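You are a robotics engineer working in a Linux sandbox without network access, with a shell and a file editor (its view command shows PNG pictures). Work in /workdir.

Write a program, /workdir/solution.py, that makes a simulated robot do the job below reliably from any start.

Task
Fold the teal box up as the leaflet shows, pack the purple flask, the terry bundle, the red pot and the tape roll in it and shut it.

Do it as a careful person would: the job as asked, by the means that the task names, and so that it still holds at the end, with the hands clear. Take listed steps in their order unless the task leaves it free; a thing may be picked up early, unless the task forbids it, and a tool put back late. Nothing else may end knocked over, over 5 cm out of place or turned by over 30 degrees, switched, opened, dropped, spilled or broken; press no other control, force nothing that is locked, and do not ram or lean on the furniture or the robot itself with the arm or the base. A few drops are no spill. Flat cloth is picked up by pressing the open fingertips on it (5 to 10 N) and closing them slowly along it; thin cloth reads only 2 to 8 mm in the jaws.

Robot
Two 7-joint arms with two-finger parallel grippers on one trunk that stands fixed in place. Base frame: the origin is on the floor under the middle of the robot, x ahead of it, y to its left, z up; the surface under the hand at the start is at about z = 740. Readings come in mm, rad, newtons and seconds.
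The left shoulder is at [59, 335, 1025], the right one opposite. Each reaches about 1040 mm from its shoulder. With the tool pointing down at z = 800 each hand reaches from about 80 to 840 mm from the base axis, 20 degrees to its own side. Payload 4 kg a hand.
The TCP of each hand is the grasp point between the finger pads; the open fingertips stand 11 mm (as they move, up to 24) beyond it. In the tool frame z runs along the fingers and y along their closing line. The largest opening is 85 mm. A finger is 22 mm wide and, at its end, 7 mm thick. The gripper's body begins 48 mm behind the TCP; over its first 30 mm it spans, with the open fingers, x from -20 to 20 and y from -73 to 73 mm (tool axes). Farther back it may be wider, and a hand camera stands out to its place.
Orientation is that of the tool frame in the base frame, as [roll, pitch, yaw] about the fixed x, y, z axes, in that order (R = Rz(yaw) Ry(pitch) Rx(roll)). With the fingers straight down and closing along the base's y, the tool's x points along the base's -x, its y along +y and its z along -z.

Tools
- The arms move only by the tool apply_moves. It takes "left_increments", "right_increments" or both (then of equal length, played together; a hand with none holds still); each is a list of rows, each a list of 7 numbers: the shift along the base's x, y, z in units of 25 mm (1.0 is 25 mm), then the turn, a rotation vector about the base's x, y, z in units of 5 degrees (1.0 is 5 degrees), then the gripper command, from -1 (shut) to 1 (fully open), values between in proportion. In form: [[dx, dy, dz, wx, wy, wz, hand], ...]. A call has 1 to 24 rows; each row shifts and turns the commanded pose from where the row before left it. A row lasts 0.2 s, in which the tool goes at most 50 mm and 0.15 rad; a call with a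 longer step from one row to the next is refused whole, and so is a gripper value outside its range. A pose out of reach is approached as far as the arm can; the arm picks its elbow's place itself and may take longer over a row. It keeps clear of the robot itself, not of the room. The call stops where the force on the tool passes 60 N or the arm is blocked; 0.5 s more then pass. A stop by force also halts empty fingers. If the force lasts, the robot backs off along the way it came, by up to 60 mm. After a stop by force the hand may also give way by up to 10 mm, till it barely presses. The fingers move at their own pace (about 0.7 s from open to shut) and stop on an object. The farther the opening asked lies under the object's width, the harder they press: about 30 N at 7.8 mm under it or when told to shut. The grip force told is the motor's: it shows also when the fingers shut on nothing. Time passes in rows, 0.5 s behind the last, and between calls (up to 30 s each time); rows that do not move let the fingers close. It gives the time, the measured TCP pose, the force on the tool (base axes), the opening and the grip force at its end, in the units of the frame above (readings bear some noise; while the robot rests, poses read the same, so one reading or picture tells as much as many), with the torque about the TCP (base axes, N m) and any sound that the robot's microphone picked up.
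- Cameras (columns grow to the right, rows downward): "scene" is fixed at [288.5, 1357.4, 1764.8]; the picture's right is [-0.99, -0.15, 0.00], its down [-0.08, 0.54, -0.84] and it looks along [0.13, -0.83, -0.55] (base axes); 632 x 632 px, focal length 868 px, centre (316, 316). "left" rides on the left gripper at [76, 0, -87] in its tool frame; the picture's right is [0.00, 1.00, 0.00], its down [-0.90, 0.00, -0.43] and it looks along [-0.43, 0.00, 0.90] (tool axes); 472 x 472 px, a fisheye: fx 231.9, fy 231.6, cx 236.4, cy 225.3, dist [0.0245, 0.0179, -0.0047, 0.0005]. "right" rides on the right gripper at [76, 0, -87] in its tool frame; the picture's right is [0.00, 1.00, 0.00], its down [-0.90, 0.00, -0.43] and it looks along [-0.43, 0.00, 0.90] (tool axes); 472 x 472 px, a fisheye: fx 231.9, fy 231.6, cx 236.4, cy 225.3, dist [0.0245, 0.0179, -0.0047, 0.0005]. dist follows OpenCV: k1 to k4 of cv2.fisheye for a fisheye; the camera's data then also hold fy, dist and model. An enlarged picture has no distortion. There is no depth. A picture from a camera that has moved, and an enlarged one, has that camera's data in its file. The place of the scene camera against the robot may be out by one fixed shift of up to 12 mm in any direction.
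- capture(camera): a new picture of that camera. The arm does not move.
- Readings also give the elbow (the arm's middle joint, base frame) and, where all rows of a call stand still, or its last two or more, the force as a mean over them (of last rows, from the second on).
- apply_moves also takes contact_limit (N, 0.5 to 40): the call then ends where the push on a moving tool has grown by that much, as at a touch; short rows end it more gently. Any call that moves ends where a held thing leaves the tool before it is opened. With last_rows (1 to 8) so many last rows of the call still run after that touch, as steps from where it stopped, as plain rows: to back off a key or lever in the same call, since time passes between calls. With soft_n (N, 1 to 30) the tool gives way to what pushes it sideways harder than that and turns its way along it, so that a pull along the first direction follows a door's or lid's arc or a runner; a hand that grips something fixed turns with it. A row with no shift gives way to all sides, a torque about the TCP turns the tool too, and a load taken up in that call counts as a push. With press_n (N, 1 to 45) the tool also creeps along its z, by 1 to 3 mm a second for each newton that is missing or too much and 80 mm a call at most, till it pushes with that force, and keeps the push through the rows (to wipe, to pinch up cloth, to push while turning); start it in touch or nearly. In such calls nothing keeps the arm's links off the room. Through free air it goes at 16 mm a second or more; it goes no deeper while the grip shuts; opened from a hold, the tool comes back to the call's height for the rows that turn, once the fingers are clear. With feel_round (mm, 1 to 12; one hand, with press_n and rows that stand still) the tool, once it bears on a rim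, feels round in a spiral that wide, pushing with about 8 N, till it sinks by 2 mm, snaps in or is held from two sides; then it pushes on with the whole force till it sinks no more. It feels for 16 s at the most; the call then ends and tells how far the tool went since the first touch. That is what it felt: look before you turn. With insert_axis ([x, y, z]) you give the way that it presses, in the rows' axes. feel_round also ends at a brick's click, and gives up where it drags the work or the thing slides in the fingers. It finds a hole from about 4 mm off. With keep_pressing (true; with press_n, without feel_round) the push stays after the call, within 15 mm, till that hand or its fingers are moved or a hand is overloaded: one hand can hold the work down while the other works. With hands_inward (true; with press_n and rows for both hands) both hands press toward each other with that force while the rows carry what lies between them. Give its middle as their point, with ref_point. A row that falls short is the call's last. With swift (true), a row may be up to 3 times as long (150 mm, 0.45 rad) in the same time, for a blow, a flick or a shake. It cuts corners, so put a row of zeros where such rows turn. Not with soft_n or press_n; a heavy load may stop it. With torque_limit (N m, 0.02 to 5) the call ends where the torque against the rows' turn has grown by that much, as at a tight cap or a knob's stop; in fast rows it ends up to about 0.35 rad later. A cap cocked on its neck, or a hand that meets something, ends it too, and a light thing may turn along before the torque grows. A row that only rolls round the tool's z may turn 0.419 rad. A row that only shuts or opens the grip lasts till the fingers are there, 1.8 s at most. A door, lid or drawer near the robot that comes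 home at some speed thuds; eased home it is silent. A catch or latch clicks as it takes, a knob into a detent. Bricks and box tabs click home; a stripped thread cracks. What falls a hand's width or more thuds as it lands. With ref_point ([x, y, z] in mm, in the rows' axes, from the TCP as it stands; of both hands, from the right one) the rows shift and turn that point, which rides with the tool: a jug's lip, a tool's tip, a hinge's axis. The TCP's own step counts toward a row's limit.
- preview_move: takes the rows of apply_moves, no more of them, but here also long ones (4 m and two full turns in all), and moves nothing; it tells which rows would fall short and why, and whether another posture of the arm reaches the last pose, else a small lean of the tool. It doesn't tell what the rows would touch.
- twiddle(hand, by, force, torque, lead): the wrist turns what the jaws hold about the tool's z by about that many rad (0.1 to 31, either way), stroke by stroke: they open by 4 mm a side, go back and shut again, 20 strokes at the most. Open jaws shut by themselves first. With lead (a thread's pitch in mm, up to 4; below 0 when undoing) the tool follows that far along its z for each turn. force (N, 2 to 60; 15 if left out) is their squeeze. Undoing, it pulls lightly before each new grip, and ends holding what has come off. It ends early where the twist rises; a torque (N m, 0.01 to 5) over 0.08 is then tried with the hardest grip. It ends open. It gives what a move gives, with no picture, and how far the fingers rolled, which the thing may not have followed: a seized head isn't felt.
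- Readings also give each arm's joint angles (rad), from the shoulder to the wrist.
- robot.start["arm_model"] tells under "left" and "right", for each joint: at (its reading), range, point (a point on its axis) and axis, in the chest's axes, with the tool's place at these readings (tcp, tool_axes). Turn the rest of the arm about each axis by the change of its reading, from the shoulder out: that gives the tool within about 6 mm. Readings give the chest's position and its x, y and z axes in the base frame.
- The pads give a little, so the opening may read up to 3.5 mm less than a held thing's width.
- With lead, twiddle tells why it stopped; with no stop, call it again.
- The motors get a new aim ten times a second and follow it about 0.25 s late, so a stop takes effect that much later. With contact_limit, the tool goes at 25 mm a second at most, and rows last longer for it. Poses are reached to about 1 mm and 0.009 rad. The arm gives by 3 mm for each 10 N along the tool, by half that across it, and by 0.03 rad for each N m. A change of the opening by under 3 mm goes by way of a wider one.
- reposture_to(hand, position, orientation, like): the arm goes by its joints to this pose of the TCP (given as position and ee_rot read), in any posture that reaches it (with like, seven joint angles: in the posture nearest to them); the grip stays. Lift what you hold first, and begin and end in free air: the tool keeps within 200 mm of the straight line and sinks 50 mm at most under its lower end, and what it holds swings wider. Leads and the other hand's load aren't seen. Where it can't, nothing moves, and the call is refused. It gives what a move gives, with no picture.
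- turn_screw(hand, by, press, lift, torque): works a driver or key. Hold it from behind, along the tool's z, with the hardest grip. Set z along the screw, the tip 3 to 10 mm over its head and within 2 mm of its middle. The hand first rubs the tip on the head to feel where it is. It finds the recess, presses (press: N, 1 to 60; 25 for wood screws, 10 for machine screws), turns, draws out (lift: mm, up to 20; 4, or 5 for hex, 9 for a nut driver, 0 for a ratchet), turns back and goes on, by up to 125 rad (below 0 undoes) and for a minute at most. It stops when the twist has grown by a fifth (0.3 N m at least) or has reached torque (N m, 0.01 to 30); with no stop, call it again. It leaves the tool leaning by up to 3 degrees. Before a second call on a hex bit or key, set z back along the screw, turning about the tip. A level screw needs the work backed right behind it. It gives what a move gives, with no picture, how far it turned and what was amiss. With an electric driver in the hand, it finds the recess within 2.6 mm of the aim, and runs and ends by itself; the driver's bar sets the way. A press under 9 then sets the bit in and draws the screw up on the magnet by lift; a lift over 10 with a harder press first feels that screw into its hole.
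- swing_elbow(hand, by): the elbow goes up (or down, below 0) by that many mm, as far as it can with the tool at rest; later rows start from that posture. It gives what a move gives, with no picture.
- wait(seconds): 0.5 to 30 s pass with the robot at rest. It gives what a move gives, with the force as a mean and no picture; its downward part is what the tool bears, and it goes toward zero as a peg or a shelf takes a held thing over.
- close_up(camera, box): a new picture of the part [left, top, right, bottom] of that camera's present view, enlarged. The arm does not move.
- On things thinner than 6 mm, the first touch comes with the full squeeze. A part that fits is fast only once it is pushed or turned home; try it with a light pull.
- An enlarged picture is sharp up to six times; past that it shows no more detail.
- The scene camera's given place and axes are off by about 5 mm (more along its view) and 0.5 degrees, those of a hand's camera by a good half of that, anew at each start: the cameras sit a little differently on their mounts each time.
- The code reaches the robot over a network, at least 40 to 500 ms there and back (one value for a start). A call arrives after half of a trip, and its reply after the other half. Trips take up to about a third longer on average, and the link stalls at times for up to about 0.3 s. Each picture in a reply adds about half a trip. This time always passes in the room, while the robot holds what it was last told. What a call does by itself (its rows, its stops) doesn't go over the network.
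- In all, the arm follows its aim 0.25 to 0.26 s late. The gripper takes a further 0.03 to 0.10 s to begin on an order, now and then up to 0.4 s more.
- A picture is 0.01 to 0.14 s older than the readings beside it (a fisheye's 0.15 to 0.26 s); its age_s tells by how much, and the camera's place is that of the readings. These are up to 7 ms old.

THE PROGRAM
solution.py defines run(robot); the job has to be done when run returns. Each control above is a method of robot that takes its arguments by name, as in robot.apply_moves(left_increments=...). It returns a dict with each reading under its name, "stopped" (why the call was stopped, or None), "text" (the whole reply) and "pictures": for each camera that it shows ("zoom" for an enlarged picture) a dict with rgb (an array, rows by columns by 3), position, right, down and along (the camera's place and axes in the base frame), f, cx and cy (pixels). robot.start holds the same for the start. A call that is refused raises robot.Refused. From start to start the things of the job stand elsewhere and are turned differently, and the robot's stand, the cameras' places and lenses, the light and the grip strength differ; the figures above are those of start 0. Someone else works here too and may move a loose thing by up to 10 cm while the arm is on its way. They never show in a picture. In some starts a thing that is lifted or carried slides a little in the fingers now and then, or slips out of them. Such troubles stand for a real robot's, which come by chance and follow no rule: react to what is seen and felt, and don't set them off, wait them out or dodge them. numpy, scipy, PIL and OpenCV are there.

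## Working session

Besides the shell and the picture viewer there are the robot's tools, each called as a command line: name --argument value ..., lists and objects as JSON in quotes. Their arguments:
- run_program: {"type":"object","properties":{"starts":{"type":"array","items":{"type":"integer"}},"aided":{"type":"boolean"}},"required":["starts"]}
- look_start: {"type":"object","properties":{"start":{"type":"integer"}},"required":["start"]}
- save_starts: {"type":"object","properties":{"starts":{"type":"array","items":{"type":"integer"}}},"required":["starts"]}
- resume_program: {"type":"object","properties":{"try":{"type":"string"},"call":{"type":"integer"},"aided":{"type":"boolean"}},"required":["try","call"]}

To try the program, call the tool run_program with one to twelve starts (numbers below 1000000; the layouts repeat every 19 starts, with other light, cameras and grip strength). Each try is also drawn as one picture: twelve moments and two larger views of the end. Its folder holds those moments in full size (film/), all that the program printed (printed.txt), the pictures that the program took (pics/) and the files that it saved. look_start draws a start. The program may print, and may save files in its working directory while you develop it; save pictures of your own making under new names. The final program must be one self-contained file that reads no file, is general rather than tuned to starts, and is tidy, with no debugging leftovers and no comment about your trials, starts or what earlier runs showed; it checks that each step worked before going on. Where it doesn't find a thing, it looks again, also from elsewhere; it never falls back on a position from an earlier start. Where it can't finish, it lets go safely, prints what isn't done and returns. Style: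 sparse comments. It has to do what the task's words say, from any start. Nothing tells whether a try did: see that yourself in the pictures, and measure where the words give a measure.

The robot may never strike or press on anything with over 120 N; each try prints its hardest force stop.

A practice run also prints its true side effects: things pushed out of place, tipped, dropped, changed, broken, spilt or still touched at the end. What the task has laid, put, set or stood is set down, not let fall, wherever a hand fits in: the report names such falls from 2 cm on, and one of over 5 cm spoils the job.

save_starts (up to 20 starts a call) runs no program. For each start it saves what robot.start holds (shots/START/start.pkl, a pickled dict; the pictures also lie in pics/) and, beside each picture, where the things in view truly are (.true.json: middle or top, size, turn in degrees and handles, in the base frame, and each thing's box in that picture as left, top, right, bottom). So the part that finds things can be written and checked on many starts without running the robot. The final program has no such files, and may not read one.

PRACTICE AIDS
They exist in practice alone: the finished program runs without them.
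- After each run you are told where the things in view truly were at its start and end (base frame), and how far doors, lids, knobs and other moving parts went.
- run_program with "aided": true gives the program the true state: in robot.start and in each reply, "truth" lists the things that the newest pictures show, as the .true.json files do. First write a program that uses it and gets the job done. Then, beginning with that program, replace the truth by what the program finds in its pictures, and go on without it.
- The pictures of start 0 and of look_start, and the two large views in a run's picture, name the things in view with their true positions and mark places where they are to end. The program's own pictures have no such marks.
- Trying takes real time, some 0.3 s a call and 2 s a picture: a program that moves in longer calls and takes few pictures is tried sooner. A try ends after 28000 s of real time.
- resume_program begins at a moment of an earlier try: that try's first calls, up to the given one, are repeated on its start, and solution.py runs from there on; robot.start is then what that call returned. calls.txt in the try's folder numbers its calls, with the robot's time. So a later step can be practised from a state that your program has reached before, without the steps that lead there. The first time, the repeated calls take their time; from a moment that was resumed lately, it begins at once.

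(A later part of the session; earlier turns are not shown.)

run_program --starts '[300,301,302,303,306,311,313,314]' --aided true

```text
start 300: the program ran to its end; ended at 1025 s after 443 calls; force stops 0; side effects: kit box lid is still touched; picture: runs/059_start300/film.png
truly, at the start (base frame, mm): teal box middle [595.0, -126.0, 741.0], turned 178.0 degrees; purple flask middle [437.0, 296.0, 753.0], turned 34.0 degrees; teal box inside top [595.0, -128.0, 743.0], turned 178.0 degrees; terry bundle middle [636.0, 150.0, 754.0], turned -86.0 degrees; red pot middle [750.0, 150.0, 752.0], turned 53.0 degrees; tape roll middle [539.0, 164.0, 749.0], turned 115.0 degrees; teal box right side middle [486.0, -122.0, 741.0], turned to 0.0 degrees (shut 90.0, open 0.0); teal box right back ear middle [482.0, -236.0, 741.0], turned to 0.0 degrees (shut 90.0, open 0.0); teal box right front ear middle [491.0, -7.0, 741.0], turned to -0.0 degrees (shut 90.0, open 0.0); teal box back wall middle [591.0, -241.0, 741.0], turned to -0.0 degrees (shut 90.0, open 0.0); teal box inner wall middle [602.0, 46.0, 741.0], turned to 0.0 degrees (shut 90.0, open 0.0); teal box front wall middle [600.0, -11.0, 741.0], turned to -0.0 degrees (shut 90.0, open 0.0); teal box right lid wing middle [487.0, -349.0, 741.0], turned to 0.0 degrees (shut 90.0, open 0.0); teal box wall top middle [601.0, 18.0, 741.0], turned to -0.0 degrees (shut 90.0, open 0.0); teal box lid middle [587.0, -350.0, 741.0], turned to 0.0 degrees (shut 90.0, open 0.0); teal box left side middle [705.0, -130.0, 741.0], turned to 0.0 degrees (shut 90.0, open 0.0)
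truly, at the end (base frame, mm): teal box middle [466.0, -1.0, 741.0], turned 175.0 degrees; purple flask middle [432.0, 25.0, 756.0], turned 87.0 degrees; teal box inside top [466.0, -3.0, 743.0], turned 175.0 degrees; terry bundle middle [496.0, -44.0, 757.0], turned -95.0 degrees; red pot middle [435.0, -58.0, 755.0], turned -67.0 degrees; tape roll middle [494.0, 38.0, 752.0], turned 174.0 degrees; teal box lid middle [461.0, -60.0, 866.0], turned to 39.4 degrees (shut 90.0, open 0.0); teal box right lid wing middle [382.0, -34.0, 859.0], turned to 85.5 degrees (shut 90.0, open 0.0); teal box left lid wing middle [543.0, -48.0, 859.0], turned to 85.4 degrees (shut 90.0, open 0.0); teal box lid flap middle [466.0, 0.0, 941.0], turned to 59.1 degrees (shut 90.0, open 0.0); teal box back wall middle [458.0, -95.0, 767.0], turned to 78.8 degrees (shut 90.0, open 0.0); teal box right back ear middle [403.0, -82.0, 768.0], turned to 88.7 degrees (shut 90.0, open 0.0); teal box left back ear middle [514.0, -92.0, 768.0], turned to 88.7 degrees (shut 90.0, open 0.0); teal box right side middle [382.0, 6.0, 767.0], turned to 88.7 degrees (shut 90.0, open 0.0); teal box left side middle [550.0, -9.0, 767.0], turned to 88.7 degrees (shut 90.0, open 0.0); teal box wall top middle [473.0, 85.0, 793.0], turned to 80.1 degrees (shut 90.0, open 0.0)
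truly, parts that move: teal box right side turns from 90 (shut) to 0 (open) degrees: 0 at the start, -0.1 to 144 on the way, 88.7 at the end; teal box right back ear turns from 90 (shut) to 0 (open) degrees: 0 at the start, -21.8 to 163.5 on the way, 88.7 at the end; teal box right front ear turns from 90 (shut) to 0 (open) degrees: -0 at the start, -21.8 to 163 on the way, 89.6 at the end; teal box back wall turns from 90 (shut) to 0 (open) degrees: -0 at the start, -0.1 to 90.5 on the way, 78.8 at the end; teal box inner wall turns from 90 (shut) to 0 (open) degrees: 0 at the start, 0 to 108.2 on the way, 98.9 at the end; teal box front wall turns from 90 (shut) to 0 (open) degrees: -0 at the start, -0 to 90.7 on the way, 89.5 at the end; teal box right lid wing turns from 90 (shut) to 0 (open) degrees: 0 at the start, 0 to 143.4 on the way, 85.5 at the end; teal box wall top turns from 90 (shut) to 0 (open) degrees: -0 at the start, -0.2 to 97 on the way, 80.1 at the end
  TROUBLE pack the terry bundle the terry bundle is not between the fingers @ 286 pack [1414, 1390, 1331]
   size ter [183 296 14] tilt 0 est pitch 0 err [-1 0 2] yaw 1 gap 12
   in pur[-36 24 16] ter[34 -39 17] red[-26 -57 15] tap[25 42 12]
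  TROUBLE shut the lid left hand out of reach, approached as far as the arm can @ 368 shut [1436, 1551, 865]
  TROUBLE shut the lid left hand out of reach, approached as far as the arm can @ 385 shut [1436, 1551, 865]
  TROUBLE shut the lid left hand out of reach, approached as far as the arm can @ 402 shut [1436, 1551, 865]
  TROUBLE shut the lid left hand out of reach, approached as far as the arm can @ 419 shut [1436, 1551, 865]
  TROUBLE shut the lid left hand out of reach, approached as far as the arm can @ 437 shut [1436, 1551, 865]
end 443 1024.9

start 301: the program ran to its end; ended at 929 s after 392 calls; force stops 0; side effects: none; picture: runs/059_start301/film.png
truly, at the start (base frame, mm): teal box middle [475.0, -133.0, 741.0], turned 162.0 degrees; purple flask middle [481.0, 163.0, 753.0], turned -53.0 degrees; teal box inside top [475.0, -135.0, 743.0], turned 162.0 degrees; terry bundle middle [360.0, 98.0, 754.0], turned -3.0 degrees; red pot middle [655.0, 31.0, 752.0], turned 46.0 degrees; tape roll middle [574.0, 193.0, 749.0], turned 5.0 degrees; teal box inner wall middle [528.0, 30.0, 741.0], turned to -0.0 degrees (shut 90.0, open 0.0); teal box right side middle [371.0, -100.0, 741.0], turned to 0.0 degrees (shut 90.0, open 0.0); teal box back wall middle [440.0, -243.0, 741.0], turned to -0.0 degrees (shut 90.0, open 0.0); teal box wall top middle [519.0, 3.0, 741.0], turned to -0.0 degrees (shut 90.0, open 0.0); teal box front wall middle [511.0, -24.0, 741.0], turned to -0.0 degrees (shut 90.0, open 0.0); teal box right back ear middle [336.0, -208.0, 741.0], turned to 0.0 degrees (shut 90.0, open 0.0); teal box right front ear middle [406.0, 10.0, 741.0], turned to -0.0 degrees (shut 90.0, open 0.0); teal box left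 side middle [580.0, -167.0, 741.0], turned to -0.0 degrees (shut 90.0, open 0.0); teal box left back ear middle [544.0, -276.0, 741.0], turned to 0.0 degrees (shut 90.0, open 0.0); teal box left front ear middle [615.0, -58.0, 741.0], turned to -0.0 degrees (shut 90.0, open 0.0)
truly, at the end (base frame, mm): teal box wall top middle [431.0, -40.0, 792.0], turned to 91.9 degrees (shut 90.0, open 0.0); teal box front wall middle [432.0, -37.0, 767.0], turned to 89.5 degrees (shut 90.0, open 0.0); teal box inner wall middle [431.0, -44.0, 767.0], turned to 88.6 degrees (shut 90.0, open 0.0); teal box lid flap middle [430.0, -48.0, 767.0], turned to 85.8 degrees (shut 90.0, open 0.0); teal box lid middle [420.0, -132.0, 790.0], turned to 92.7 degrees (shut 90.0, open 0.0); teal box right lid wing middle [341.0, -119.0, 770.0], turned to 87.9 degrees (shut 90.0, open 0.0); teal box right side middle [337.0, -116.0, 767.0], turned to 89.4 degrees (shut 90.0, open 0.0); teal box left lid wing middle [500.0, -139.0, 770.0], turned to 87.9 degrees (shut 90.0, open 0.0); teal box left side middle [504.0, -136.0, 767.0], turned to 89.4 degrees (shut 90.0, open 0.0); teal box back wall middle [410.0, -215.0, 767.0], turned to 88.8 degrees (shut 90.0, open 0.0)
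truly, parts that move: teal box inner wall turns from 90 (shut) to 0 (open) degrees: -0 at the start, -1.3 to 109.7 on the way, 88.6 at the end; teal box right side turns from 90 (shut) to 0 (open) degrees: 0 at the start, 0 to 143.6 on the way, 89.4 at the end; teal box back wall turns from 90 (shut) to 0 (open) degrees: -0 at the start, -0.4 to 90.5 on the way, 88.8 at the end; teal box wall top turns from 90 (shut) to 0 (open) degrees: -0 at the start, -1.4 to 97.8 on the way, 91.9 at the end; teal box front wall turns from 90 (shut) to 0 (open) degrees: -0 at the start, -0 to 90.6 on the way, 89.5 at the end; teal box right back ear turns from 90 (shut) to 0 (open) degrees: 0 at the start, -20.7 to 166.7 on the way, 89.7 at the end; teal box right front ear turns from 90 (shut) to 0 (open) degrees: -0 at the start, -20.7 to 167.2 on the way, 89.6 at the end; teal box left side turns from 90 (shut) to 0 (open) degrees: -0 at the start, -0 to 143.9 on the way, 89.4 at the end
   in pur[-35 26 16] ter[33 -40 17] red[-26 -56 15] tap[27 42 12]
end 392 928.2

start 302: the program ran to its end; ended at 808 s after 362 calls; force stops 0; side effects: none; picture: runs/059_start302/film.png
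truly, at the start (base frame, mm): teal box middle [490.0, 14.0, 741.0], turned 151.0 degrees; purple flask middle [321.0, 290.0, 753.0], turned 136.0 degrees; teal box inside top [489.0, 12.0, 743.0], turned 151.0 degrees; terry bundle middle [434.0, 272.0, 754.0], turned -83.0 degrees; red pot middle [530.0, 347.0, 752.0], turned 58.0 degrees; tape roll middle [646.0, 223.0, 749.0], turned -110.0 degrees; teal box back wall middle [434.0, -86.0, 741.0], turned to -0.0 degrees (shut 90.0, open 0.0); teal box left back ear middle [529.0, -140.0, 741.0], turned to 0.0 degrees (shut 90.0, open 0.0); teal box right back ear middle [339.0, -32.0, 741.0], turned to 0.0 degrees (shut 90.0, open 0.0); teal box left side middle [586.0, -40.0, 741.0], turned to 0.0 degrees (shut 90.0, open 0.0); teal box right side middle [395.0, 68.0, 741.0], turned to 0.0 degrees (shut 90.0, open 0.0); teal box lid middle [380.0, -182.0, 741.0], turned to 0.0 degrees (shut 90.0, open 0.0); teal box left lid wing middle [465.0, -234.0, 741.0], turned to 0.0 degrees (shut 90.0, open 0.0); teal box right lid wing middle [292.0, -136.0, 741.0], turned to 0.0 degrees (shut 90.0, open 0.0); teal box front wall middle [547.0, 113.0, 741.0], turned to -0.0 degrees (shut 90.0, open 0.0); teal box left front ear middle [642.0, 60.0, 741.0], turned to -0.0 degrees (shut 90.0, open 0.0)
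truly, at the end (base frame, mm): teal box wall top middle [374.0, -107.0, 792.0], turned to 91.6 degrees (shut 90.0, open 0.0); teal box front wall middle [375.0, -103.0, 767.0], turned to 89.5 degrees (shut 90.0, open 0.0); teal box lid flap middle [373.0, -114.0, 768.0], turned to 86.3 degrees (shut 90.0, open 0.0); teal box inner wall middle [374.0, -110.0, 767.0], turned to 88.9 degrees (shut 90.0, open 0.0); teal box lid middle [363.0, -198.0, 791.0], turned to 92.3 degrees (shut 90.0, open 0.0); teal box right lid wing middle [284.0, -185.0, 771.0], turned to 87.9 degrees (shut 90.0, open 0.0); teal box right side middle [280.0, -182.0, 767.0], turned to 89.4 degrees (shut 90.0, open 0.0); teal box left lid wing middle [443.0, -205.0, 771.0], turned to 87.9 degrees (shut 90.0, open 0.0); teal box left side middle [447.0, -202.0, 767.0], turned to 89.4 degrees (shut 90.0, open 0.0); teal box back wall middle [353.0, -281.0, 767.0], turned to 88.9 degrees (shut 90.0, open 0.0)
truly, parts that move: teal box back wall turns from 90 (shut) to 0 (open) degrees: -0 at the start, -0.1 to 90.5 on the way, 88.9 at the end; teal box left back ear turns from 90 (shut) to 0 (open) degrees: 0 at the start, -18.1 to 165.5 on the way, 89.6 at the end; teal box right back ear turns from 90 (shut) to 0 (open) degrees: 0 at the start, -23.7 to 165.5 on the way, 89.7 at the end; teal box left side turns from 90 (shut) to 0 (open) degrees: 0 at the start, 0 to 142.7 on the way, 89.4 at the end; teal box right side turns from 90 (shut) to 0 (open) degrees: 0 at the start, 0 to 144.7 on the way, 89.4 at the end; teal box lid turns from 90 (shut) to 0 (open) degrees: 0 at the start, -2.7 to 92.3 on the way, 92.3 at the end; teal box left lid wing turns from 90 (shut) to 0 (open) degrees: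 0 at the start, 0 to 143.1 on the way, 87.9 at the end; teal box right lid wing turns from 90 (shut) to 0 (open) degrees: 0 at the start, -0.2 to 142.7 on the way, 87.9 at the end
   in pur[-35 25 16] ter[36 -40 17] red[-22 -56 15] tap[27 40 12]
end 362 807.5

start 303: the program ran to its end; ended at 847 s after 359 calls; force stops 0; side effects: none; picture: runs/059_start303/film.png
truly, at the start (base frame, mm): teal box middle [533.0, -150.0, 741.0], turned -179.0 degrees; purple flask middle [364.0, 53.0, 753.0], turned 164.0 degrees; teal box inside top [533.0, -152.0, 743.0], turned -179.0 degrees; terry bundle middle [497.0, 179.0, 754.0], turned 96.0 degrees; red pot middle [682.0, 116.0, 752.0], turned 55.0 degrees; tape roll middle [600.0, 145.0, 749.0], turned 68.0 degrees; teal box back wall middle [536.0, -265.0, 741.0], turned to -0.0 degrees (shut 90.0, open 0.0); teal box right back ear middle [427.0, -267.0, 741.0], turned to 0.0 degrees (shut 90.0, open 0.0); teal box right side middle [424.0, -153.0, 741.0], turned to 0.0 degrees (shut 90.0, open 0.0); teal box right lid wing middle [440.0, -380.0, 741.0], turned to 0.0 degrees (shut 90.0, open 0.0); teal box lid middle [539.0, -375.0, 741.0], turned to 0.0 degrees (shut 90.0, open 0.0); teal box inner wall middle [529.0, 22.0, 741.0], turned to -0.0 degrees (shut 90.0, open 0.0); teal box left back ear middle [646.0, -262.0, 741.0], turned to 0.0 degrees (shut 90.0, open 0.0); teal box wall top middle [530.0, -7.0, 741.0], turned to -0.0 degrees (shut 90.0, open 0.0); teal box left side middle [643.0, -148.0, 741.0], turned to 0.0 degrees (shut 90.0, open 0.0); teal box left lid wing middle [638.0, -375.0, 741.0], turned to 0.0 degrees (shut 90.0, open 0.0)
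truly, at the end (base frame, mm): teal box wall top middle [430.0, -36.0, 792.0], turned to 92.8 degrees (shut 90.0, open 0.0); teal box front wall middle [430.0, -33.0, 767.0], turned to 89.5 degrees (shut 90.0, open 0.0); teal box inner wall middle [430.0, -39.0, 767.0], turned to 87.7 degrees (shut 90.0, open 0.0); teal box lid flap middle [429.0, -44.0, 767.0], turned to 84.5 degrees (shut 90.0, open 0.0); teal box lid middle [417.0, -128.0, 790.0], turned to 93.8 degrees (shut 90.0, open 0.0); teal box right lid wing middle [338.0, -114.0, 770.0], turned to 87.9 degrees (shut 90.0, open 0.0); teal box right side middle [335.0, -110.0, 767.0], turned to 89.5 degrees (shut 90.0, open 0.0); teal box left lid wing middle [497.0, -136.0, 770.0], turned to 87.9 degrees (shut 90.0, open 0.0); teal box left side middle [502.0, -132.0, 767.0], turned to 89.5 degrees (shut 90.0, open 0.0); teal box back wall middle [406.0, -210.0, 767.0], turned to 87.6 degrees (shut 90.0, open 0.0)
truly, parts that move: teal box back wall turns from 90 (shut) to 0 (open) degrees: -0 at the start, -0.4 to 90.5 on the way, 87.6 at the end; teal box right back ear turns from 90 (shut) to 0 (open) degrees: 0 at the start, -24.1 to 166.2 on the way, 89.7 at the end; teal box right side turns from 90 (shut) to 0 (open) degrees: 0 at the start, 0 to 144.8 on the way, 89.5 at the end; teal box right lid wing turns from 90 (shut) to 0 (open) degrees: 0 at the start, -0.3 to 142.1 on the way, 87.9 at the end; teal box lid turns from 90 (shut) to 0 (open) degrees: 0 at the start, -2.7 to 93.8 on the way, 93.8 at the end; teal box inner wall turns from 90 (shut) to 0 (open) degrees: -0 at the start, -1.4 to 109.8 on the way, 87.7 at the end; teal box left back ear turns from 90 (shut) to 0 (open) degrees: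 0 at the start, -22.9 to 164.4 on the way, 89.7 at the end; teal box wall top turns from 90 (shut) to 0 (open) degrees: -0 at the start, -1.6 to 97.2 on the way, 92.8 at the end
   in pur[-36 24 16] ter[35 -40 17] red[-25 -59 15] tap[25 41 12]
end 359 845.6

start 306: the program ran to its end; ended at 726 s after 348 calls; force stops 0; side effects: none; picture: runs/059_start306/film.png
truly, at the start (base frame, mm): teal box middle [505.0, -83.0, 741.0], turned -179.0 degrees; purple flask middle [478.0, 158.0, 753.0], turned -169.0 degrees; teal box inside top [505.0, -85.0, 743.0], turned -179.0 degrees; terry bundle middle [628.0, 271.0, 754.0], turned 25.0 degrees; red pot middle [348.0, 116.0, 752.0], turned -64.0 degrees; tape roll middle [466.0, 253.0, 749.0], turned 114.0 degrees; teal box back wall middle [508.0, -198.0, 741.0], turned to -0.0 degrees (shut 90.0, open 0.0); teal box left side middle [614.0, -80.0, 741.0], turned to 0.0 degrees (shut 90.0, open 0.0); teal box left back ear middle [617.0, -195.0, 741.0], turned to 0.0 degrees (shut 90.0, open 0.0); teal box right side middle [395.0, -86.0, 741.0], turned to 0.0 degrees (shut 90.0, open 0.0); teal box front wall middle [502.0, 32.0, 741.0], turned to -0.0 degrees (shut 90.0, open 0.0); teal box right back ear middle [398.0, -200.0, 741.0], turned to 0.0 degrees (shut 90.0, open 0.0); teal box left front ear middle [611.0, 35.0, 741.0], turned to -0.0 degrees (shut 90.0, open 0.0); teal box wall top middle [501.0, 61.0, 741.0], turned to -0.0 degrees (shut 90.0, open 0.0); teal box lid middle [510.0, -307.0, 741.0], turned to 0.0 degrees (shut 90.0, open 0.0); leaflet middle [811.0, -148.0, 873.0], turned -108.0 degrees
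truly, at the end (base frame, mm): teal box wall top middle [436.0, 12.0, 792.0], turned to 92.9 degrees (shut 90.0, open 0.0); teal box front wall middle [436.0, 15.0, 767.0], turned to 89.5 degrees (shut 90.0, open 0.0); teal box lid flap middle [436.0, 4.0, 768.0], turned to 84.8 degrees (shut 90.0, open 0.0); teal box inner wall middle [436.0, 9.0, 767.0], turned to 87.6 degrees (shut 90.0, open 0.0); teal box lid middle [430.0, -81.0, 791.0], turned to 93.5 degrees (shut 90.0, open 0.0); teal box right lid wing middle [350.0, -73.0, 771.0], turned to 87.9 degrees (shut 90.0, open 0.0); teal box right side middle [347.0, -69.0, 767.0], turned to 89.6 degrees (shut 90.0, open 0.0); teal box left lid wing middle [510.0, -83.0, 771.0], turned to 87.9 degrees (shut 90.0, open 0.0); teal box left side middle [515.0, -79.0, 767.0], turned to 89.5 degrees (shut 90.0, open 0.0); teal box back wall middle [425.0, -164.0, 767.0], turned to 87.6 degrees (shut 90.0, open 0.0)
truly, parts that move: teal box back wall turns from 90 (shut) to 0 (open) degrees: -0 at the start, -0.4 to 90.5 on the way, 87.6 at the end; teal box left side turns from 90 (shut) to 0 (open) degrees: 0 at the start, 0 to 143.1 on the way, 89.5 at the end; teal box left back ear turns from 90 (shut) to 0 (open) degrees: 0 at the start, -19.4 to 167.1 on the way, 89.8 at the end; teal box right side turns from 90 (shut) to 0 (open) degrees: 0 at the start, 0 to 149 on the way, 89.6 at the end; teal box front wall turns from 90 (shut) to 0 (open) degrees: -0 at the start, -0 to 90.5 on the way, 89.5 at the end; teal box right back ear turns from 90 (shut) to 0 (open) degrees: 0 at the start, -37.9 to 166.1 on the way, 89.5 at the end; teal box left front ear turns from 90 (shut) to 0 (open) degrees: -0 at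 the start, -19.4 to 162 on the way, 89.6 at the end; teal box wall top turns from 90 (shut) to 0 (open) degrees: -0 at the start, -0.1 to 98 on the way, 92.9 at the end
   in pur[-37 29 16] ter[35 -39 17] red[-24 -56 15] tap[24 39 12]
end 348 725.4

start 311: the program ran to its end; ended at 862 s after 412 calls; force stops 0; side effects: none; picture: runs/059_start311/film.png
truly, at the start (base frame, mm): teal box middle [472.0, -229.0, 741.0], turned 160.0 degrees; purple flask middle [502.0, 189.0, 753.0], turned 49.0 degrees; teal box inside top [472.0, -230.0, 743.0], turned 160.0 degrees; terry bundle middle [319.0, 86.0, 754.0], turned -27.0 degrees; red pot middle [411.0, 35.0, 752.0], turned 147.0 degrees; tape roll middle [407.0, 216.0, 749.0], turned -80.0 degrees; teal box left side middle [575.0, -266.0, 741.0], turned to 0.0 degrees (shut 90.0, open 0.0); teal box front wall middle [512.0, -121.0, 741.0], turned to -0.0 degrees (shut 90.0, open 0.0); teal box back wall middle [433.0, -336.0, 741.0], turned to -0.0 degrees (shut 90.0, open 0.0); teal box right side middle [369.0, -191.0, 741.0], turned to 0.0 degrees (shut 90.0, open 0.0); teal box wall top middle [521.0, -94.0, 741.0], turned to -0.0 degrees (shut 90.0, open 0.0); teal box left front ear middle [615.0, -158.0, 741.0], turned to -0.0 degrees (shut 90.0, open 0.0); leaflet middle [746.0, -288.0, 873.0], turned -95.0 degrees; teal box left back ear middle [536.0, -373.0, 741.0], turned to 0.0 degrees (shut 90.0, open 0.0); teal box inner wall middle [531.0, -67.0, 741.0], turned to 0.0 degrees (shut 90.0, open 0.0); teal box right front ear middle [409.0, -83.0, 741.0], turned to -0.0 degrees (shut 90.0, open 0.0)
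truly, at the end (base frame, mm): teal box middle [318.0, -135.0, 741.0], turned -179.0 degrees; purple flask middle [281.0, -112.0, 756.0], turned 93.0 degrees; teal box inside top [318.0, -136.0, 743.0], turned -179.0 degrees; terry bundle middle [353.0, -171.0, 757.0], turned -90.0 degrees; red pot middle [296.0, -194.0, 755.0], turned -152.0 degrees; tape roll middle [341.0, -93.0, 752.0], turned -20.0 degrees; teal box lid flap middle [322.0, -294.0, 954.0], turned to 58.6 degrees (shut 90.0, open 0.0); teal box left lid wing middle [402.0, -264.0, 868.0], turned to 85.3 degrees (shut 90.0, open 0.0); teal box lid middle [322.0, -284.0, 859.0], turned to 27.3 degrees (shut 90.0, open 0.0); teal box right lid wing middle [240.0, -268.0, 868.0], turned to 85.1 degrees (shut 90.0, open 0.0); teal box left back ear middle [376.0, -219.0, 768.0], turned to 89.3 degrees (shut 90.0, open 0.0); teal box back wall middle [321.0, -242.0, 760.0], turned to 45.8 degrees (shut 90.0, open 0.0); leaflet middle [746.0, -288.0, 873.0], turned -95.0 degrees; teal box right back ear middle [264.0, -223.0, 768.0], turned to 87.0 degrees (shut 90.0, open 0.0)
truly, parts that move: teal box left side turns from 90 (shut) to 0 (open) degrees: 0 at the start, 0 to 143.8 on the way, 88.7 at the end; teal box front wall turns from 90 (shut) to 0 (open) degrees: -0 at the start, -0 to 90.8 on the way, 89.5 at the end; teal box back wall turns from 90 (shut) to 0 (open) degrees: -0 at the start, -0.3 to 90.5 on the way, 45.8 at the end; teal box right side turns from 90 (shut) to 0 (open) degrees: 0 at the start, 0 to 143.2 on the way, 88.7 at the end; teal box wall top turns from 90 (shut) to 0 (open) degrees: -0 at the start, -1 to 97.6 on the way, 80 at the end; teal box left front ear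 turns from 90 (shut) to 0 (open) degrees: -0 at the start, -21.2 to 165.7 on the way, 89.6 at the end; teal box left back ear turns from 90 (shut) to 0 (open) degrees: 0 at the start, -21.2 to 166.2 on the way, 89.3 at the end; teal box inner wall turns from 90 (shut) to 0 (open) degrees: 0 at the start, -1.6 to 109.8 on the way, 99.1 at the end
   in pur[-36 25 16] ter[35 -36 17] red[-24 -57 15] tap[24 41 12]
  TROUBLE shut the lid left hand out of reach, approached as far as the arm can @ 350 shut [1436, 1551, 865]
  TROUBLE shut the lid left hand out of reach, approached as far as the arm can @ 368 shut [1436, 1551, 865]
  TROUBLE shut the lid left hand out of reach, approached as far as the arm can @ 386 shut [1436, 1551, 865]
  TROUBLE shut the lid left hand out of reach, approached as far as the arm can @ 398 shut [1430, 1141, 1551]
  TROUBLE shut the lid left hand out of reach, approached as far as the arm can @ 408 shut [1430, 1141, 1551]
end 412 862.3

start 313: the program ran to its end; ended at 747 s after 349 calls; force stops 0; side effects: none; picture: runs/059_start313/film.png
truly, at the start (base frame, mm): teal box middle [606.0, -106.0, 741.0], turned 144.0 degrees; purple flask middle [569.0, 243.0, 753.0], turned 97.0 degrees; teal box inside top [605.0, -107.0, 743.0], turned 144.0 degrees; terry bundle middle [419.0, 152.0, 754.0], turned 73.0 degrees; red pot middle [545.0, 142.0, 752.0], turned 88.0 degrees; tape roll middle [720.0, 209.0, 749.0], turned 140.0 degrees; teal box back wall middle [538.0, -199.0, 741.0], turned to -0.0 degrees (shut 90.0, open 0.0); teal box right back ear middle [450.0, -134.0, 741.0], turned to 0.0 degrees (shut 90.0, open 0.0); teal box right side middle [517.0, -41.0, 741.0], turned to 0.0 degrees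 (shut 90.0, open 0.0); teal box lid middle [474.0, -287.0, 741.0], turned to 0.0 degrees (shut 90.0, open 0.0); teal box right lid wing middle [391.0, -231.0, 741.0], turned to 0.0 degrees (shut 90.0, open 0.0); teal box left back ear middle [627.0, -263.0, 741.0], turned to 0.0 degrees (shut 90.0, open 0.0); teal box left side middle [695.0, -171.0, 741.0], turned to 0.0 degrees (shut 90.0, open 0.0); teal box left lid wing middle [552.0, -348.0, 741.0], turned to 0.0 degrees (shut 90.0, open 0.0); teal box right front ear middle [585.0, 51.0, 741.0], turned to -0.0 degrees (shut 90.0, open 0.0); teal box front wall middle [674.0, -13.0, 741.0], turned to -0.0 degrees (shut 90.0, open 0.0)
truly, at the end (base frame, mm): teal box wall top middle [478.0, 12.0, 792.0], turned to 94.9 degrees (shut 90.0, open 0.0); teal box front wall middle [478.0, 15.0, 767.0], turned to 89.5 degrees (shut 90.0, open 0.0); teal box inner wall middle [478.0, 9.0, 767.0], turned to 85.5 degrees (shut 90.0, open 0.0); teal box lid flap middle [477.0, 5.0, 766.0], turned to 85.3 degrees (shut 90.0, open 0.0); teal box lid middle [467.0, -79.0, 790.0], turned to 93.2 degrees (shut 90.0, open 0.0); teal box right lid wing middle [387.0, -67.0, 770.0], turned to 88.0 degrees (shut 90.0, open 0.0); teal box right side middle [384.0, -63.0, 767.0], turned to 89.8 degrees (shut 90.0, open 0.0); teal box left lid wing middle [547.0, -87.0, 770.0], turned to 88.0 degrees (shut 90.0, open 0.0); teal box left side middle [551.0, -83.0, 767.0], turned to 89.8 degrees (shut 90.0, open 0.0); teal box back wall middle [456.0, -162.0, 767.0], turned to 88.5 degrees (shut 90.0, open 0.0)
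truly, parts that move: teal box back wall turns from 90 (shut) to 0 (open) degrees: -0 at the start, -0.4 to 90.5 on the way, 88.5 at the end; teal box right back ear turns from 90 (shut) to 0 (open) degrees: 0 at the start, -21.3 to 163.7 on the way, 89.6 at the end; teal box right side turns from 90 (shut) to 0 (open) degrees: 0 at the start, 0 to 143.8 on the way, 89.8 at the end; teal box lid turns from 90 (shut) to 0 (open) degrees: 0 at the start, -3.9 to 93.2 on the way, 93.2 at the end; teal box right lid wing turns from 90 (shut) to 0 (open) degrees: 0 at the start, 0 to 142.4 on the way, 88 at the end; teal box left back ear turns from 90 (shut) to 0 (open) degrees: 0 at the start, -22.8 to 169 on the way, 89.9 at the end; teal box left side turns from 90 (shut) to 0 (open) degrees: 0 at the start, 0 to 144.4 on the way, 89.8 at the end; teal box left lid wing turns from 90 (shut) to 0 (open) degrees: 0 at the start, 0 to 142.2 on the way, 88 at the end
   in pur[-36 23 16] ter[33 -40 17] red[-26 -55 15] tap[26 40 12]
end 349 746.2

start 314: the program ran to its end; ended at 862 s after 367 calls; force stops 0; side effects: none; picture: runs/059_start314/film.png
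truly, at the start (base frame, mm): teal box middle [485.0, 11.0, 741.0], turned 159.0 degrees; purple flask middle [352.0, 357.0, 753.0], turned -148.0 degrees; teal box inside top [484.0, 10.0, 743.0], turned 159.0 degrees; terry bundle middle [356.0, 232.0, 754.0], turned 54.0 degrees; red pot middle [442.0, 289.0, 752.0], turned 76.0 degrees; tape roll middle [593.0, 379.0, 749.0], turned 27.0 degrees; teal box right side middle [383.0, 51.0, 741.0], turned to 0.0 degrees (shut 90.0, open 0.0); teal box right back ear middle [342.0, -56.0, 741.0], turned to 0.0 degrees (shut 90.0, open 0.0); teal box back wall middle [444.0, -96.0, 741.0], turned to -0.0 degrees (shut 90.0, open 0.0); teal box right front ear middle [424.0, 158.0, 741.0], turned to -0.0 degrees (shut 90.0, open 0.0); teal box front wall middle [526.0, 119.0, 741.0], turned to -0.0 degrees (shut 90.0, open 0.0); teal box right lid wing middle [311.0, -166.0, 741.0], turned to 0.0 degrees (shut 90.0, open 0.0); teal box wall top middle [536.0, 146.0, 741.0], turned to -0.0 degrees (shut 90.0, open 0.0); teal box lid middle [405.0, -198.0, 741.0], turned to 0.0 degrees (shut 90.0, open 0.0); teal box left side middle [587.0, -28.0, 741.0], turned to 0.0 degrees (shut 90.0, open 0.0); teal box left back ear middle [547.0, -134.0, 741.0], turned to 0.0 degrees (shut 90.0, open 0.0)
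truly, at the end (base frame, mm): teal box middle [369.0, -187.0, 741.0], turned 173.0 degrees; teal box wall top middle [380.0, -102.0, 792.0], turned to 94.8 degrees (shut 90.0, open 0.0); teal box front wall middle [380.0, -99.0, 767.0], turned to 89.5 degrees (shut 90.0, open 0.0); teal box lid flap middle [379.0, -109.0, 768.0], turned to 86.2 degrees (shut 90.0, open 0.0); teal box inner wall middle [379.0, -105.0, 767.0], turned to 85.5 degrees (shut 90.0, open 0.0); teal box lid middle [368.0, -193.0, 791.0], turned to 92.5 degrees (shut 90.0, open 0.0); teal box right lid wing middle [289.0, -180.0, 771.0], turned to 88.0 degrees (shut 90.0, open 0.0); teal box right side middle [285.0, -176.0, 767.0], turned to 89.8 degrees (shut 90.0, open 0.0); teal box left lid wing middle [448.0, -201.0, 771.0], turned to 88.0 degrees (shut 90.0, open 0.0); teal box left side middle [452.0, -198.0, 767.0], turned to 89.8 degrees (shut 90.0, open 0.0); teal box back wall middle [357.0, -276.0, 767.0], turned to 88.7 degrees (shut 90.0, open 0.0)
truly, parts that move: teal box right side turns from 90 (shut) to 0 (open) degrees: 0 at the start, 0 to 141.7 on the way, 89.8 at the end; teal box right back ear turns from 90 (shut) to 0 (open) degrees: 0 at the start, -14.8 to 167.8 on the way, 89.6 at the end; teal box back wall turns from 90 (shut) to 0 (open) degrees: -0 at the start, -0.1 to 90.5 on the way, 88.7 at the end; teal box right front ear turns from 90 (shut) to 0 (open) degrees: -0 at the start, -14.8 to 165.7 on the way, 89.6 at the end; teal box front wall turns from 90 (shut) to 0 (open) degrees: -0 at the start, -0 to 90.8 on the way, 89.5 at the end; teal box right lid wing turns from 90 (shut) to 0 (open) degrees: 0 at the start, -0.3 to 143.7 on the way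, 88 at the end; teal box wall top turns from 90 (shut) to 0 (open) degrees: -0 at the start, -1 to 96.6 on the way, 94.8 at the end; teal box lid turns from 90 (shut) to 0 (open) degrees: 0 at the start, -3.4 to 92.5 on the way, 92.5 at the end
  TROUBLE fold the front wall right hand out of reach, approached as far as the arm can @ 173 fold_front [1130, 1108, 898]
   in pur[-34 25 16] ter[36 -38 17] red[-24 -55 15] tap[27 38 12]
end 367 861.1
```

```bash
cd /workdir; wc -l src/*.py; cat src/e_plan.py
```

```text
  117 src/a_geo.py
  191 src/b_see.py
  113 src/c_room.py
  177 src/d_arms.py
  149 src/e_plan.py
  746 src/f_job.py
   26 src/g_run.py
 1519 total
# ---------------------------------------------------------------- where the box has to lie

class Crease:
    """A flat panel that shut fingers lift by its edge while the other hand holds the blank down."""

    def __init__(self, hinge, out, width, holder):
        self.hinge, self.out, self.width, self.holder = np.array(hinge, float), np.array(out, float), width, holder
        self.az = np.degrees(np.arctan2(out[1], out[0]))

    def finger(self, reach, z, inward=0., upward=0.):
        """A hand with the face of its shut fingers `reach` from the hinge."""
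        return pose(*(self.hinge + self.out * (reach + 11)), z, self.az, push=(*(-inward * self.out), upward))


SIDES = {
    ('side', -1): Crease((-84, 40), (-1, 0), 51, pose(46, 40, 3, 0, (8, 20))),
    ('side', 1): Crease((84, 40), (1, 0), 51, pose(-46, 40, 3, -180, (-8, 20))),
}
FRONT = Crease((0, 89), (0, 1), 106, pose(0, 5, 7, -90, (0, -28)))
BACK_HOLD = pose(0, -35, 3, -90, (0, -15))
FRONT_HOLD = pose(0, 40, 3, -180, (0, 20))
WALL_TOP = pose(0, 86, 55, -180)
TRAY_GRIP = pose(0, 86, 30, -180)
LOW_TRAY_GRIP = pose(-50, 86, 38, -180, (-43, 0))
TIP, SAG = 27., 8.

# A panel of the lid is folded in the air: where the fingertips lie on the flat blank, the way that the hand comes
# from, the side of its camera, the angles of the back wall and the panel when folded, and the least that must stay.
Pinch = namedtuple('Pinch', 'point heading side folded least')
PINCHES = {
    ('wing', -1): Pinch((-108, -266), -116, -1, (35, 146), 72),
    ('wing', 1): Pinch((109, -267), -66, 1, (35, 146), 72),
    'flap': Pinch((0, -328), -88, 1, (18, 106), 42),
}


def pinching(name, back, angle=0., lid=0.):
    """The right hand holding a panel of the lid, with the back wall and the panel at these angles."""
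    pinch = PINCHES[name]
    turn, shift = panel_frames(ORIGIN, {'back': back, 'lid': lid, name: angle})[name]
    x, z = np.r_[ray(pinch.heading + 90 * pinch.side), 0], -np.r_[ray(pinch.heading), 0]
    return oriented(turn @ (*pinch.point, 1.5) + shift - TABLE * Z, turn @ np.c_[x, np.cross(z, x), z], 90, 0)


def tipped(p, angle):
    """The pose carried along as the box is tipped over its front edge."""
    turn, pivot = spin((-1, 0, 0), angle), np.array([0, 90., 0])
    return oriented(pivot + turn @ (p[:3] - pivot), turn @ tool_axes(p), p[3], p[6])


STEP_POSES = {
    **{name: [('left', side.holder), ('right', side.finger(side.width + 6, 0)), ('right', side.finger(-40, 15))]
       for name, side in SIDES.items()},
    'back ears': [('left', FRONT_HOLD)] + [('right', pose(u, -141, 11, -90, (0, -8), 10)) for u in (-130, 130)],
    'front ears': [('right', BACK_HOLD)] + [('left', pose(u, v, 11, 90, (0, 8), 10))
                                            for u, v in ((-130, 141), (130, 141), (80, 62))],
    'front wall': [('left', pose(0, 212, 0, 90)), ('left', pose(0, 60, 48, 90)), ('left', pose(48, 86, 13, 0, (8, 0)))],
    'back wall': [('left', TRAY_GRIP), ('right', opened(tipped(pinching('flap', -SAG), TIP), 70, 60))],
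    **{name: [('left', TRAY_GRIP), ('right', opened(pinching(name, 31), 50, 45))]
       + [('right', pinching(name, *angles)) for angles in np.linspace((31, 0), pinch.folded, 7)]
       for name, pinch in PINCHES.items()},
    'lid': [('right', pose(0, -350, 240, 0, (0, -45))), ('right', pose(0, -345, 70, 0, (0, -55))),
            ('left', opened(LOW_TRAY_GRIP, 32, 70)), ('left', pose(40, -50, 5, -90, w=50))],
}
BEFORE_LATCH = [*SIDES, 'back ears', 'front ears', 'front wall']
AFTER_LATCH = ['back wall', *PINCHES, 'lid']
PLACES = np.stack(np.meshgrid(np.arange(320., 640, 6), np.arange(-280., 61, 17), np.arange(-24., 17, 4)), -1).reshape(-1, 3)


def carry(places, points):
    """Box points in the base frame, for many places at once."""
    points = np.atleast_2d(points)
    flat = (points[:, 0] + 1j * points[:, 1]) * np.exp(1j * np.radians(places[:, 2:])) + places[:, :1] + 1j * places[:, 1:2]
    return np.stack([flat.real, flat.imag, 0 * flat.real + points[:, 2] + TABLE], -1)


def discs(name, place):
    """Centres and radius of the discs that cover a thing."""
    length, width = THINGS[name][:2]
    if length == width:
        return np.array([place[:2]]), width / 2
    return place[:2] + np.outer([-1, 0, 1], ray(place[2])) * (length - width + 8) / 2, width / 2 + 4


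def crowding(step, places, name, spot):
    """The gap between a thing and the ground that a step needs."""
    zones = ((160, -385, 160), (82, 0, 230)) if step in BEFORE_LATCH else ((160, -385, -140), (105, -140, 125))
    centres, radius = discs(name, spot)
    local = (centres @ [1, 1j] - places[:, :1] - 1j * places[:, 1:2]) * np.exp(-1j * np.radians(places[:, 2:]))
    gaps = [np.hypot(np.maximum(abs(local.real) - half, 0), local.imag - np.clip(local.imag, back, front))
            for half, back, front in zones]
    return np.min(gaps, axis=(0, 2)) - radius


class Room:
    """The table's near edge, the leaflet and the shoulders, and the margins that they leave."""

    def __init__(self, edge, leaflet, shoulder):
        self.edge, self.leaflet, self.shoulder = edge, leaflet, shoulder

    def leaflet_gap(self, points):
        middle, angle, half = self.leaflet
        flat = points[..., :2] - middle
        return np.maximum(.72 * (points[..., 2] - TABLE) - flat @ ray(angle), abs(flat @ ray(angle + 90)) - half - 5).min(-1)

    def stretch(self, hand, places, p):
        """The wrist's distance from the shoulder, and the least bend that it needs."""
        wrist, tip = carry(places, [p[:3] - WRIST_BEHIND_TIP * tool_axes(p)[:, 2], p[:3]]).swapaxes(0, 1)
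        arm = wrist - self.shoulder[hand]
        length = np.linalg.norm(arm, axis=1)
        cosines = np.clip([(arm * (tip - wrist)).sum(1) / WRIST_BEHIND_TIP,
                           (FOREARM ** 2 + length ** 2 - UPPER_ARM ** 2) / (2 * FOREARM)] / length, -1, 1)
        return length, np.degrees(np.arccos(cosines[0]) - np.arccos(cosines[1]))

    def pose_margin(self, hand, places, p):
        length, bend = self.stretch(hand, places, p)
        return np.min([718 - length, length - 258, 2 * (108 - bend), self.leaflet_gap(carry(places, hand_points(p))) - 5], axis=0)

    def margin(self, step, places, folds):
        card = card_points(ORIGIN, folds, 4)
        resting = [(-84, 89, 0), (-84, -89, 0)] + [(-55, -300, 0)] * (step in BEFORE_LATCH)
        margins = [self.pose_margin(hand, places, p) for hand, p in STEP_POSES[step]]
        margins += [self.leaflet_gap(carry(places, card - TABLE * Z)) - 8, carry(places, resting)[..., 0].min(1) - self.edge - 10]
        if step in SIDES:
            # The fingers must come down clearly on the table or clearly off it.
            rim = carry(places, SIDES[step].finger(SIDES[step].width - 6, 0)[:3])[:, 0, 0]
            margins.append(abs(rim - self.edge) - 13)
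        if step == 'front wall':
            # Any farther to the left, the arms meet.
            margins.append(-30 - places[:, 1])
        if step in AFTER_LATCH:
            # Turned any farther, the right wrist runs out of roll.
            margins.append(3 * (5 - places[:, 2]))
        return np.min(margins, axis=0)

    def best_place(self, step, place, folds, things):
        """Where this step, and if possible the following ones, has most room."""
        group = BEFORE_LATCH if step in BEFORE_LATCH else AFTER_LATCH
        cost = -4 * np.minimum(self.margin(step, PLACES, folds), 10)
        for later in group[group.index(step):]:
            cost -= 1.5 * np.clip(self.margin(later, PLACES, folds), -12, 12)
            if later in SIDES:
                cost += .06 * np.maximum(self.stretch('left', PLACES, SIDES[later].holder)[0] - 560, 0)
        for name, spot in things.items():
            cost += 25 * (crowding(step, PLACES, name, spot) < 14)
        cost += .02 * np.hypot(*(PLACES[:, :2] - place[:2]).T) + .1 * abs(PLACES[:, 2] - place[2]) + .15 * abs(PLACES[:, 2] + 4)
        return PLACES[cost.argmin()]
```

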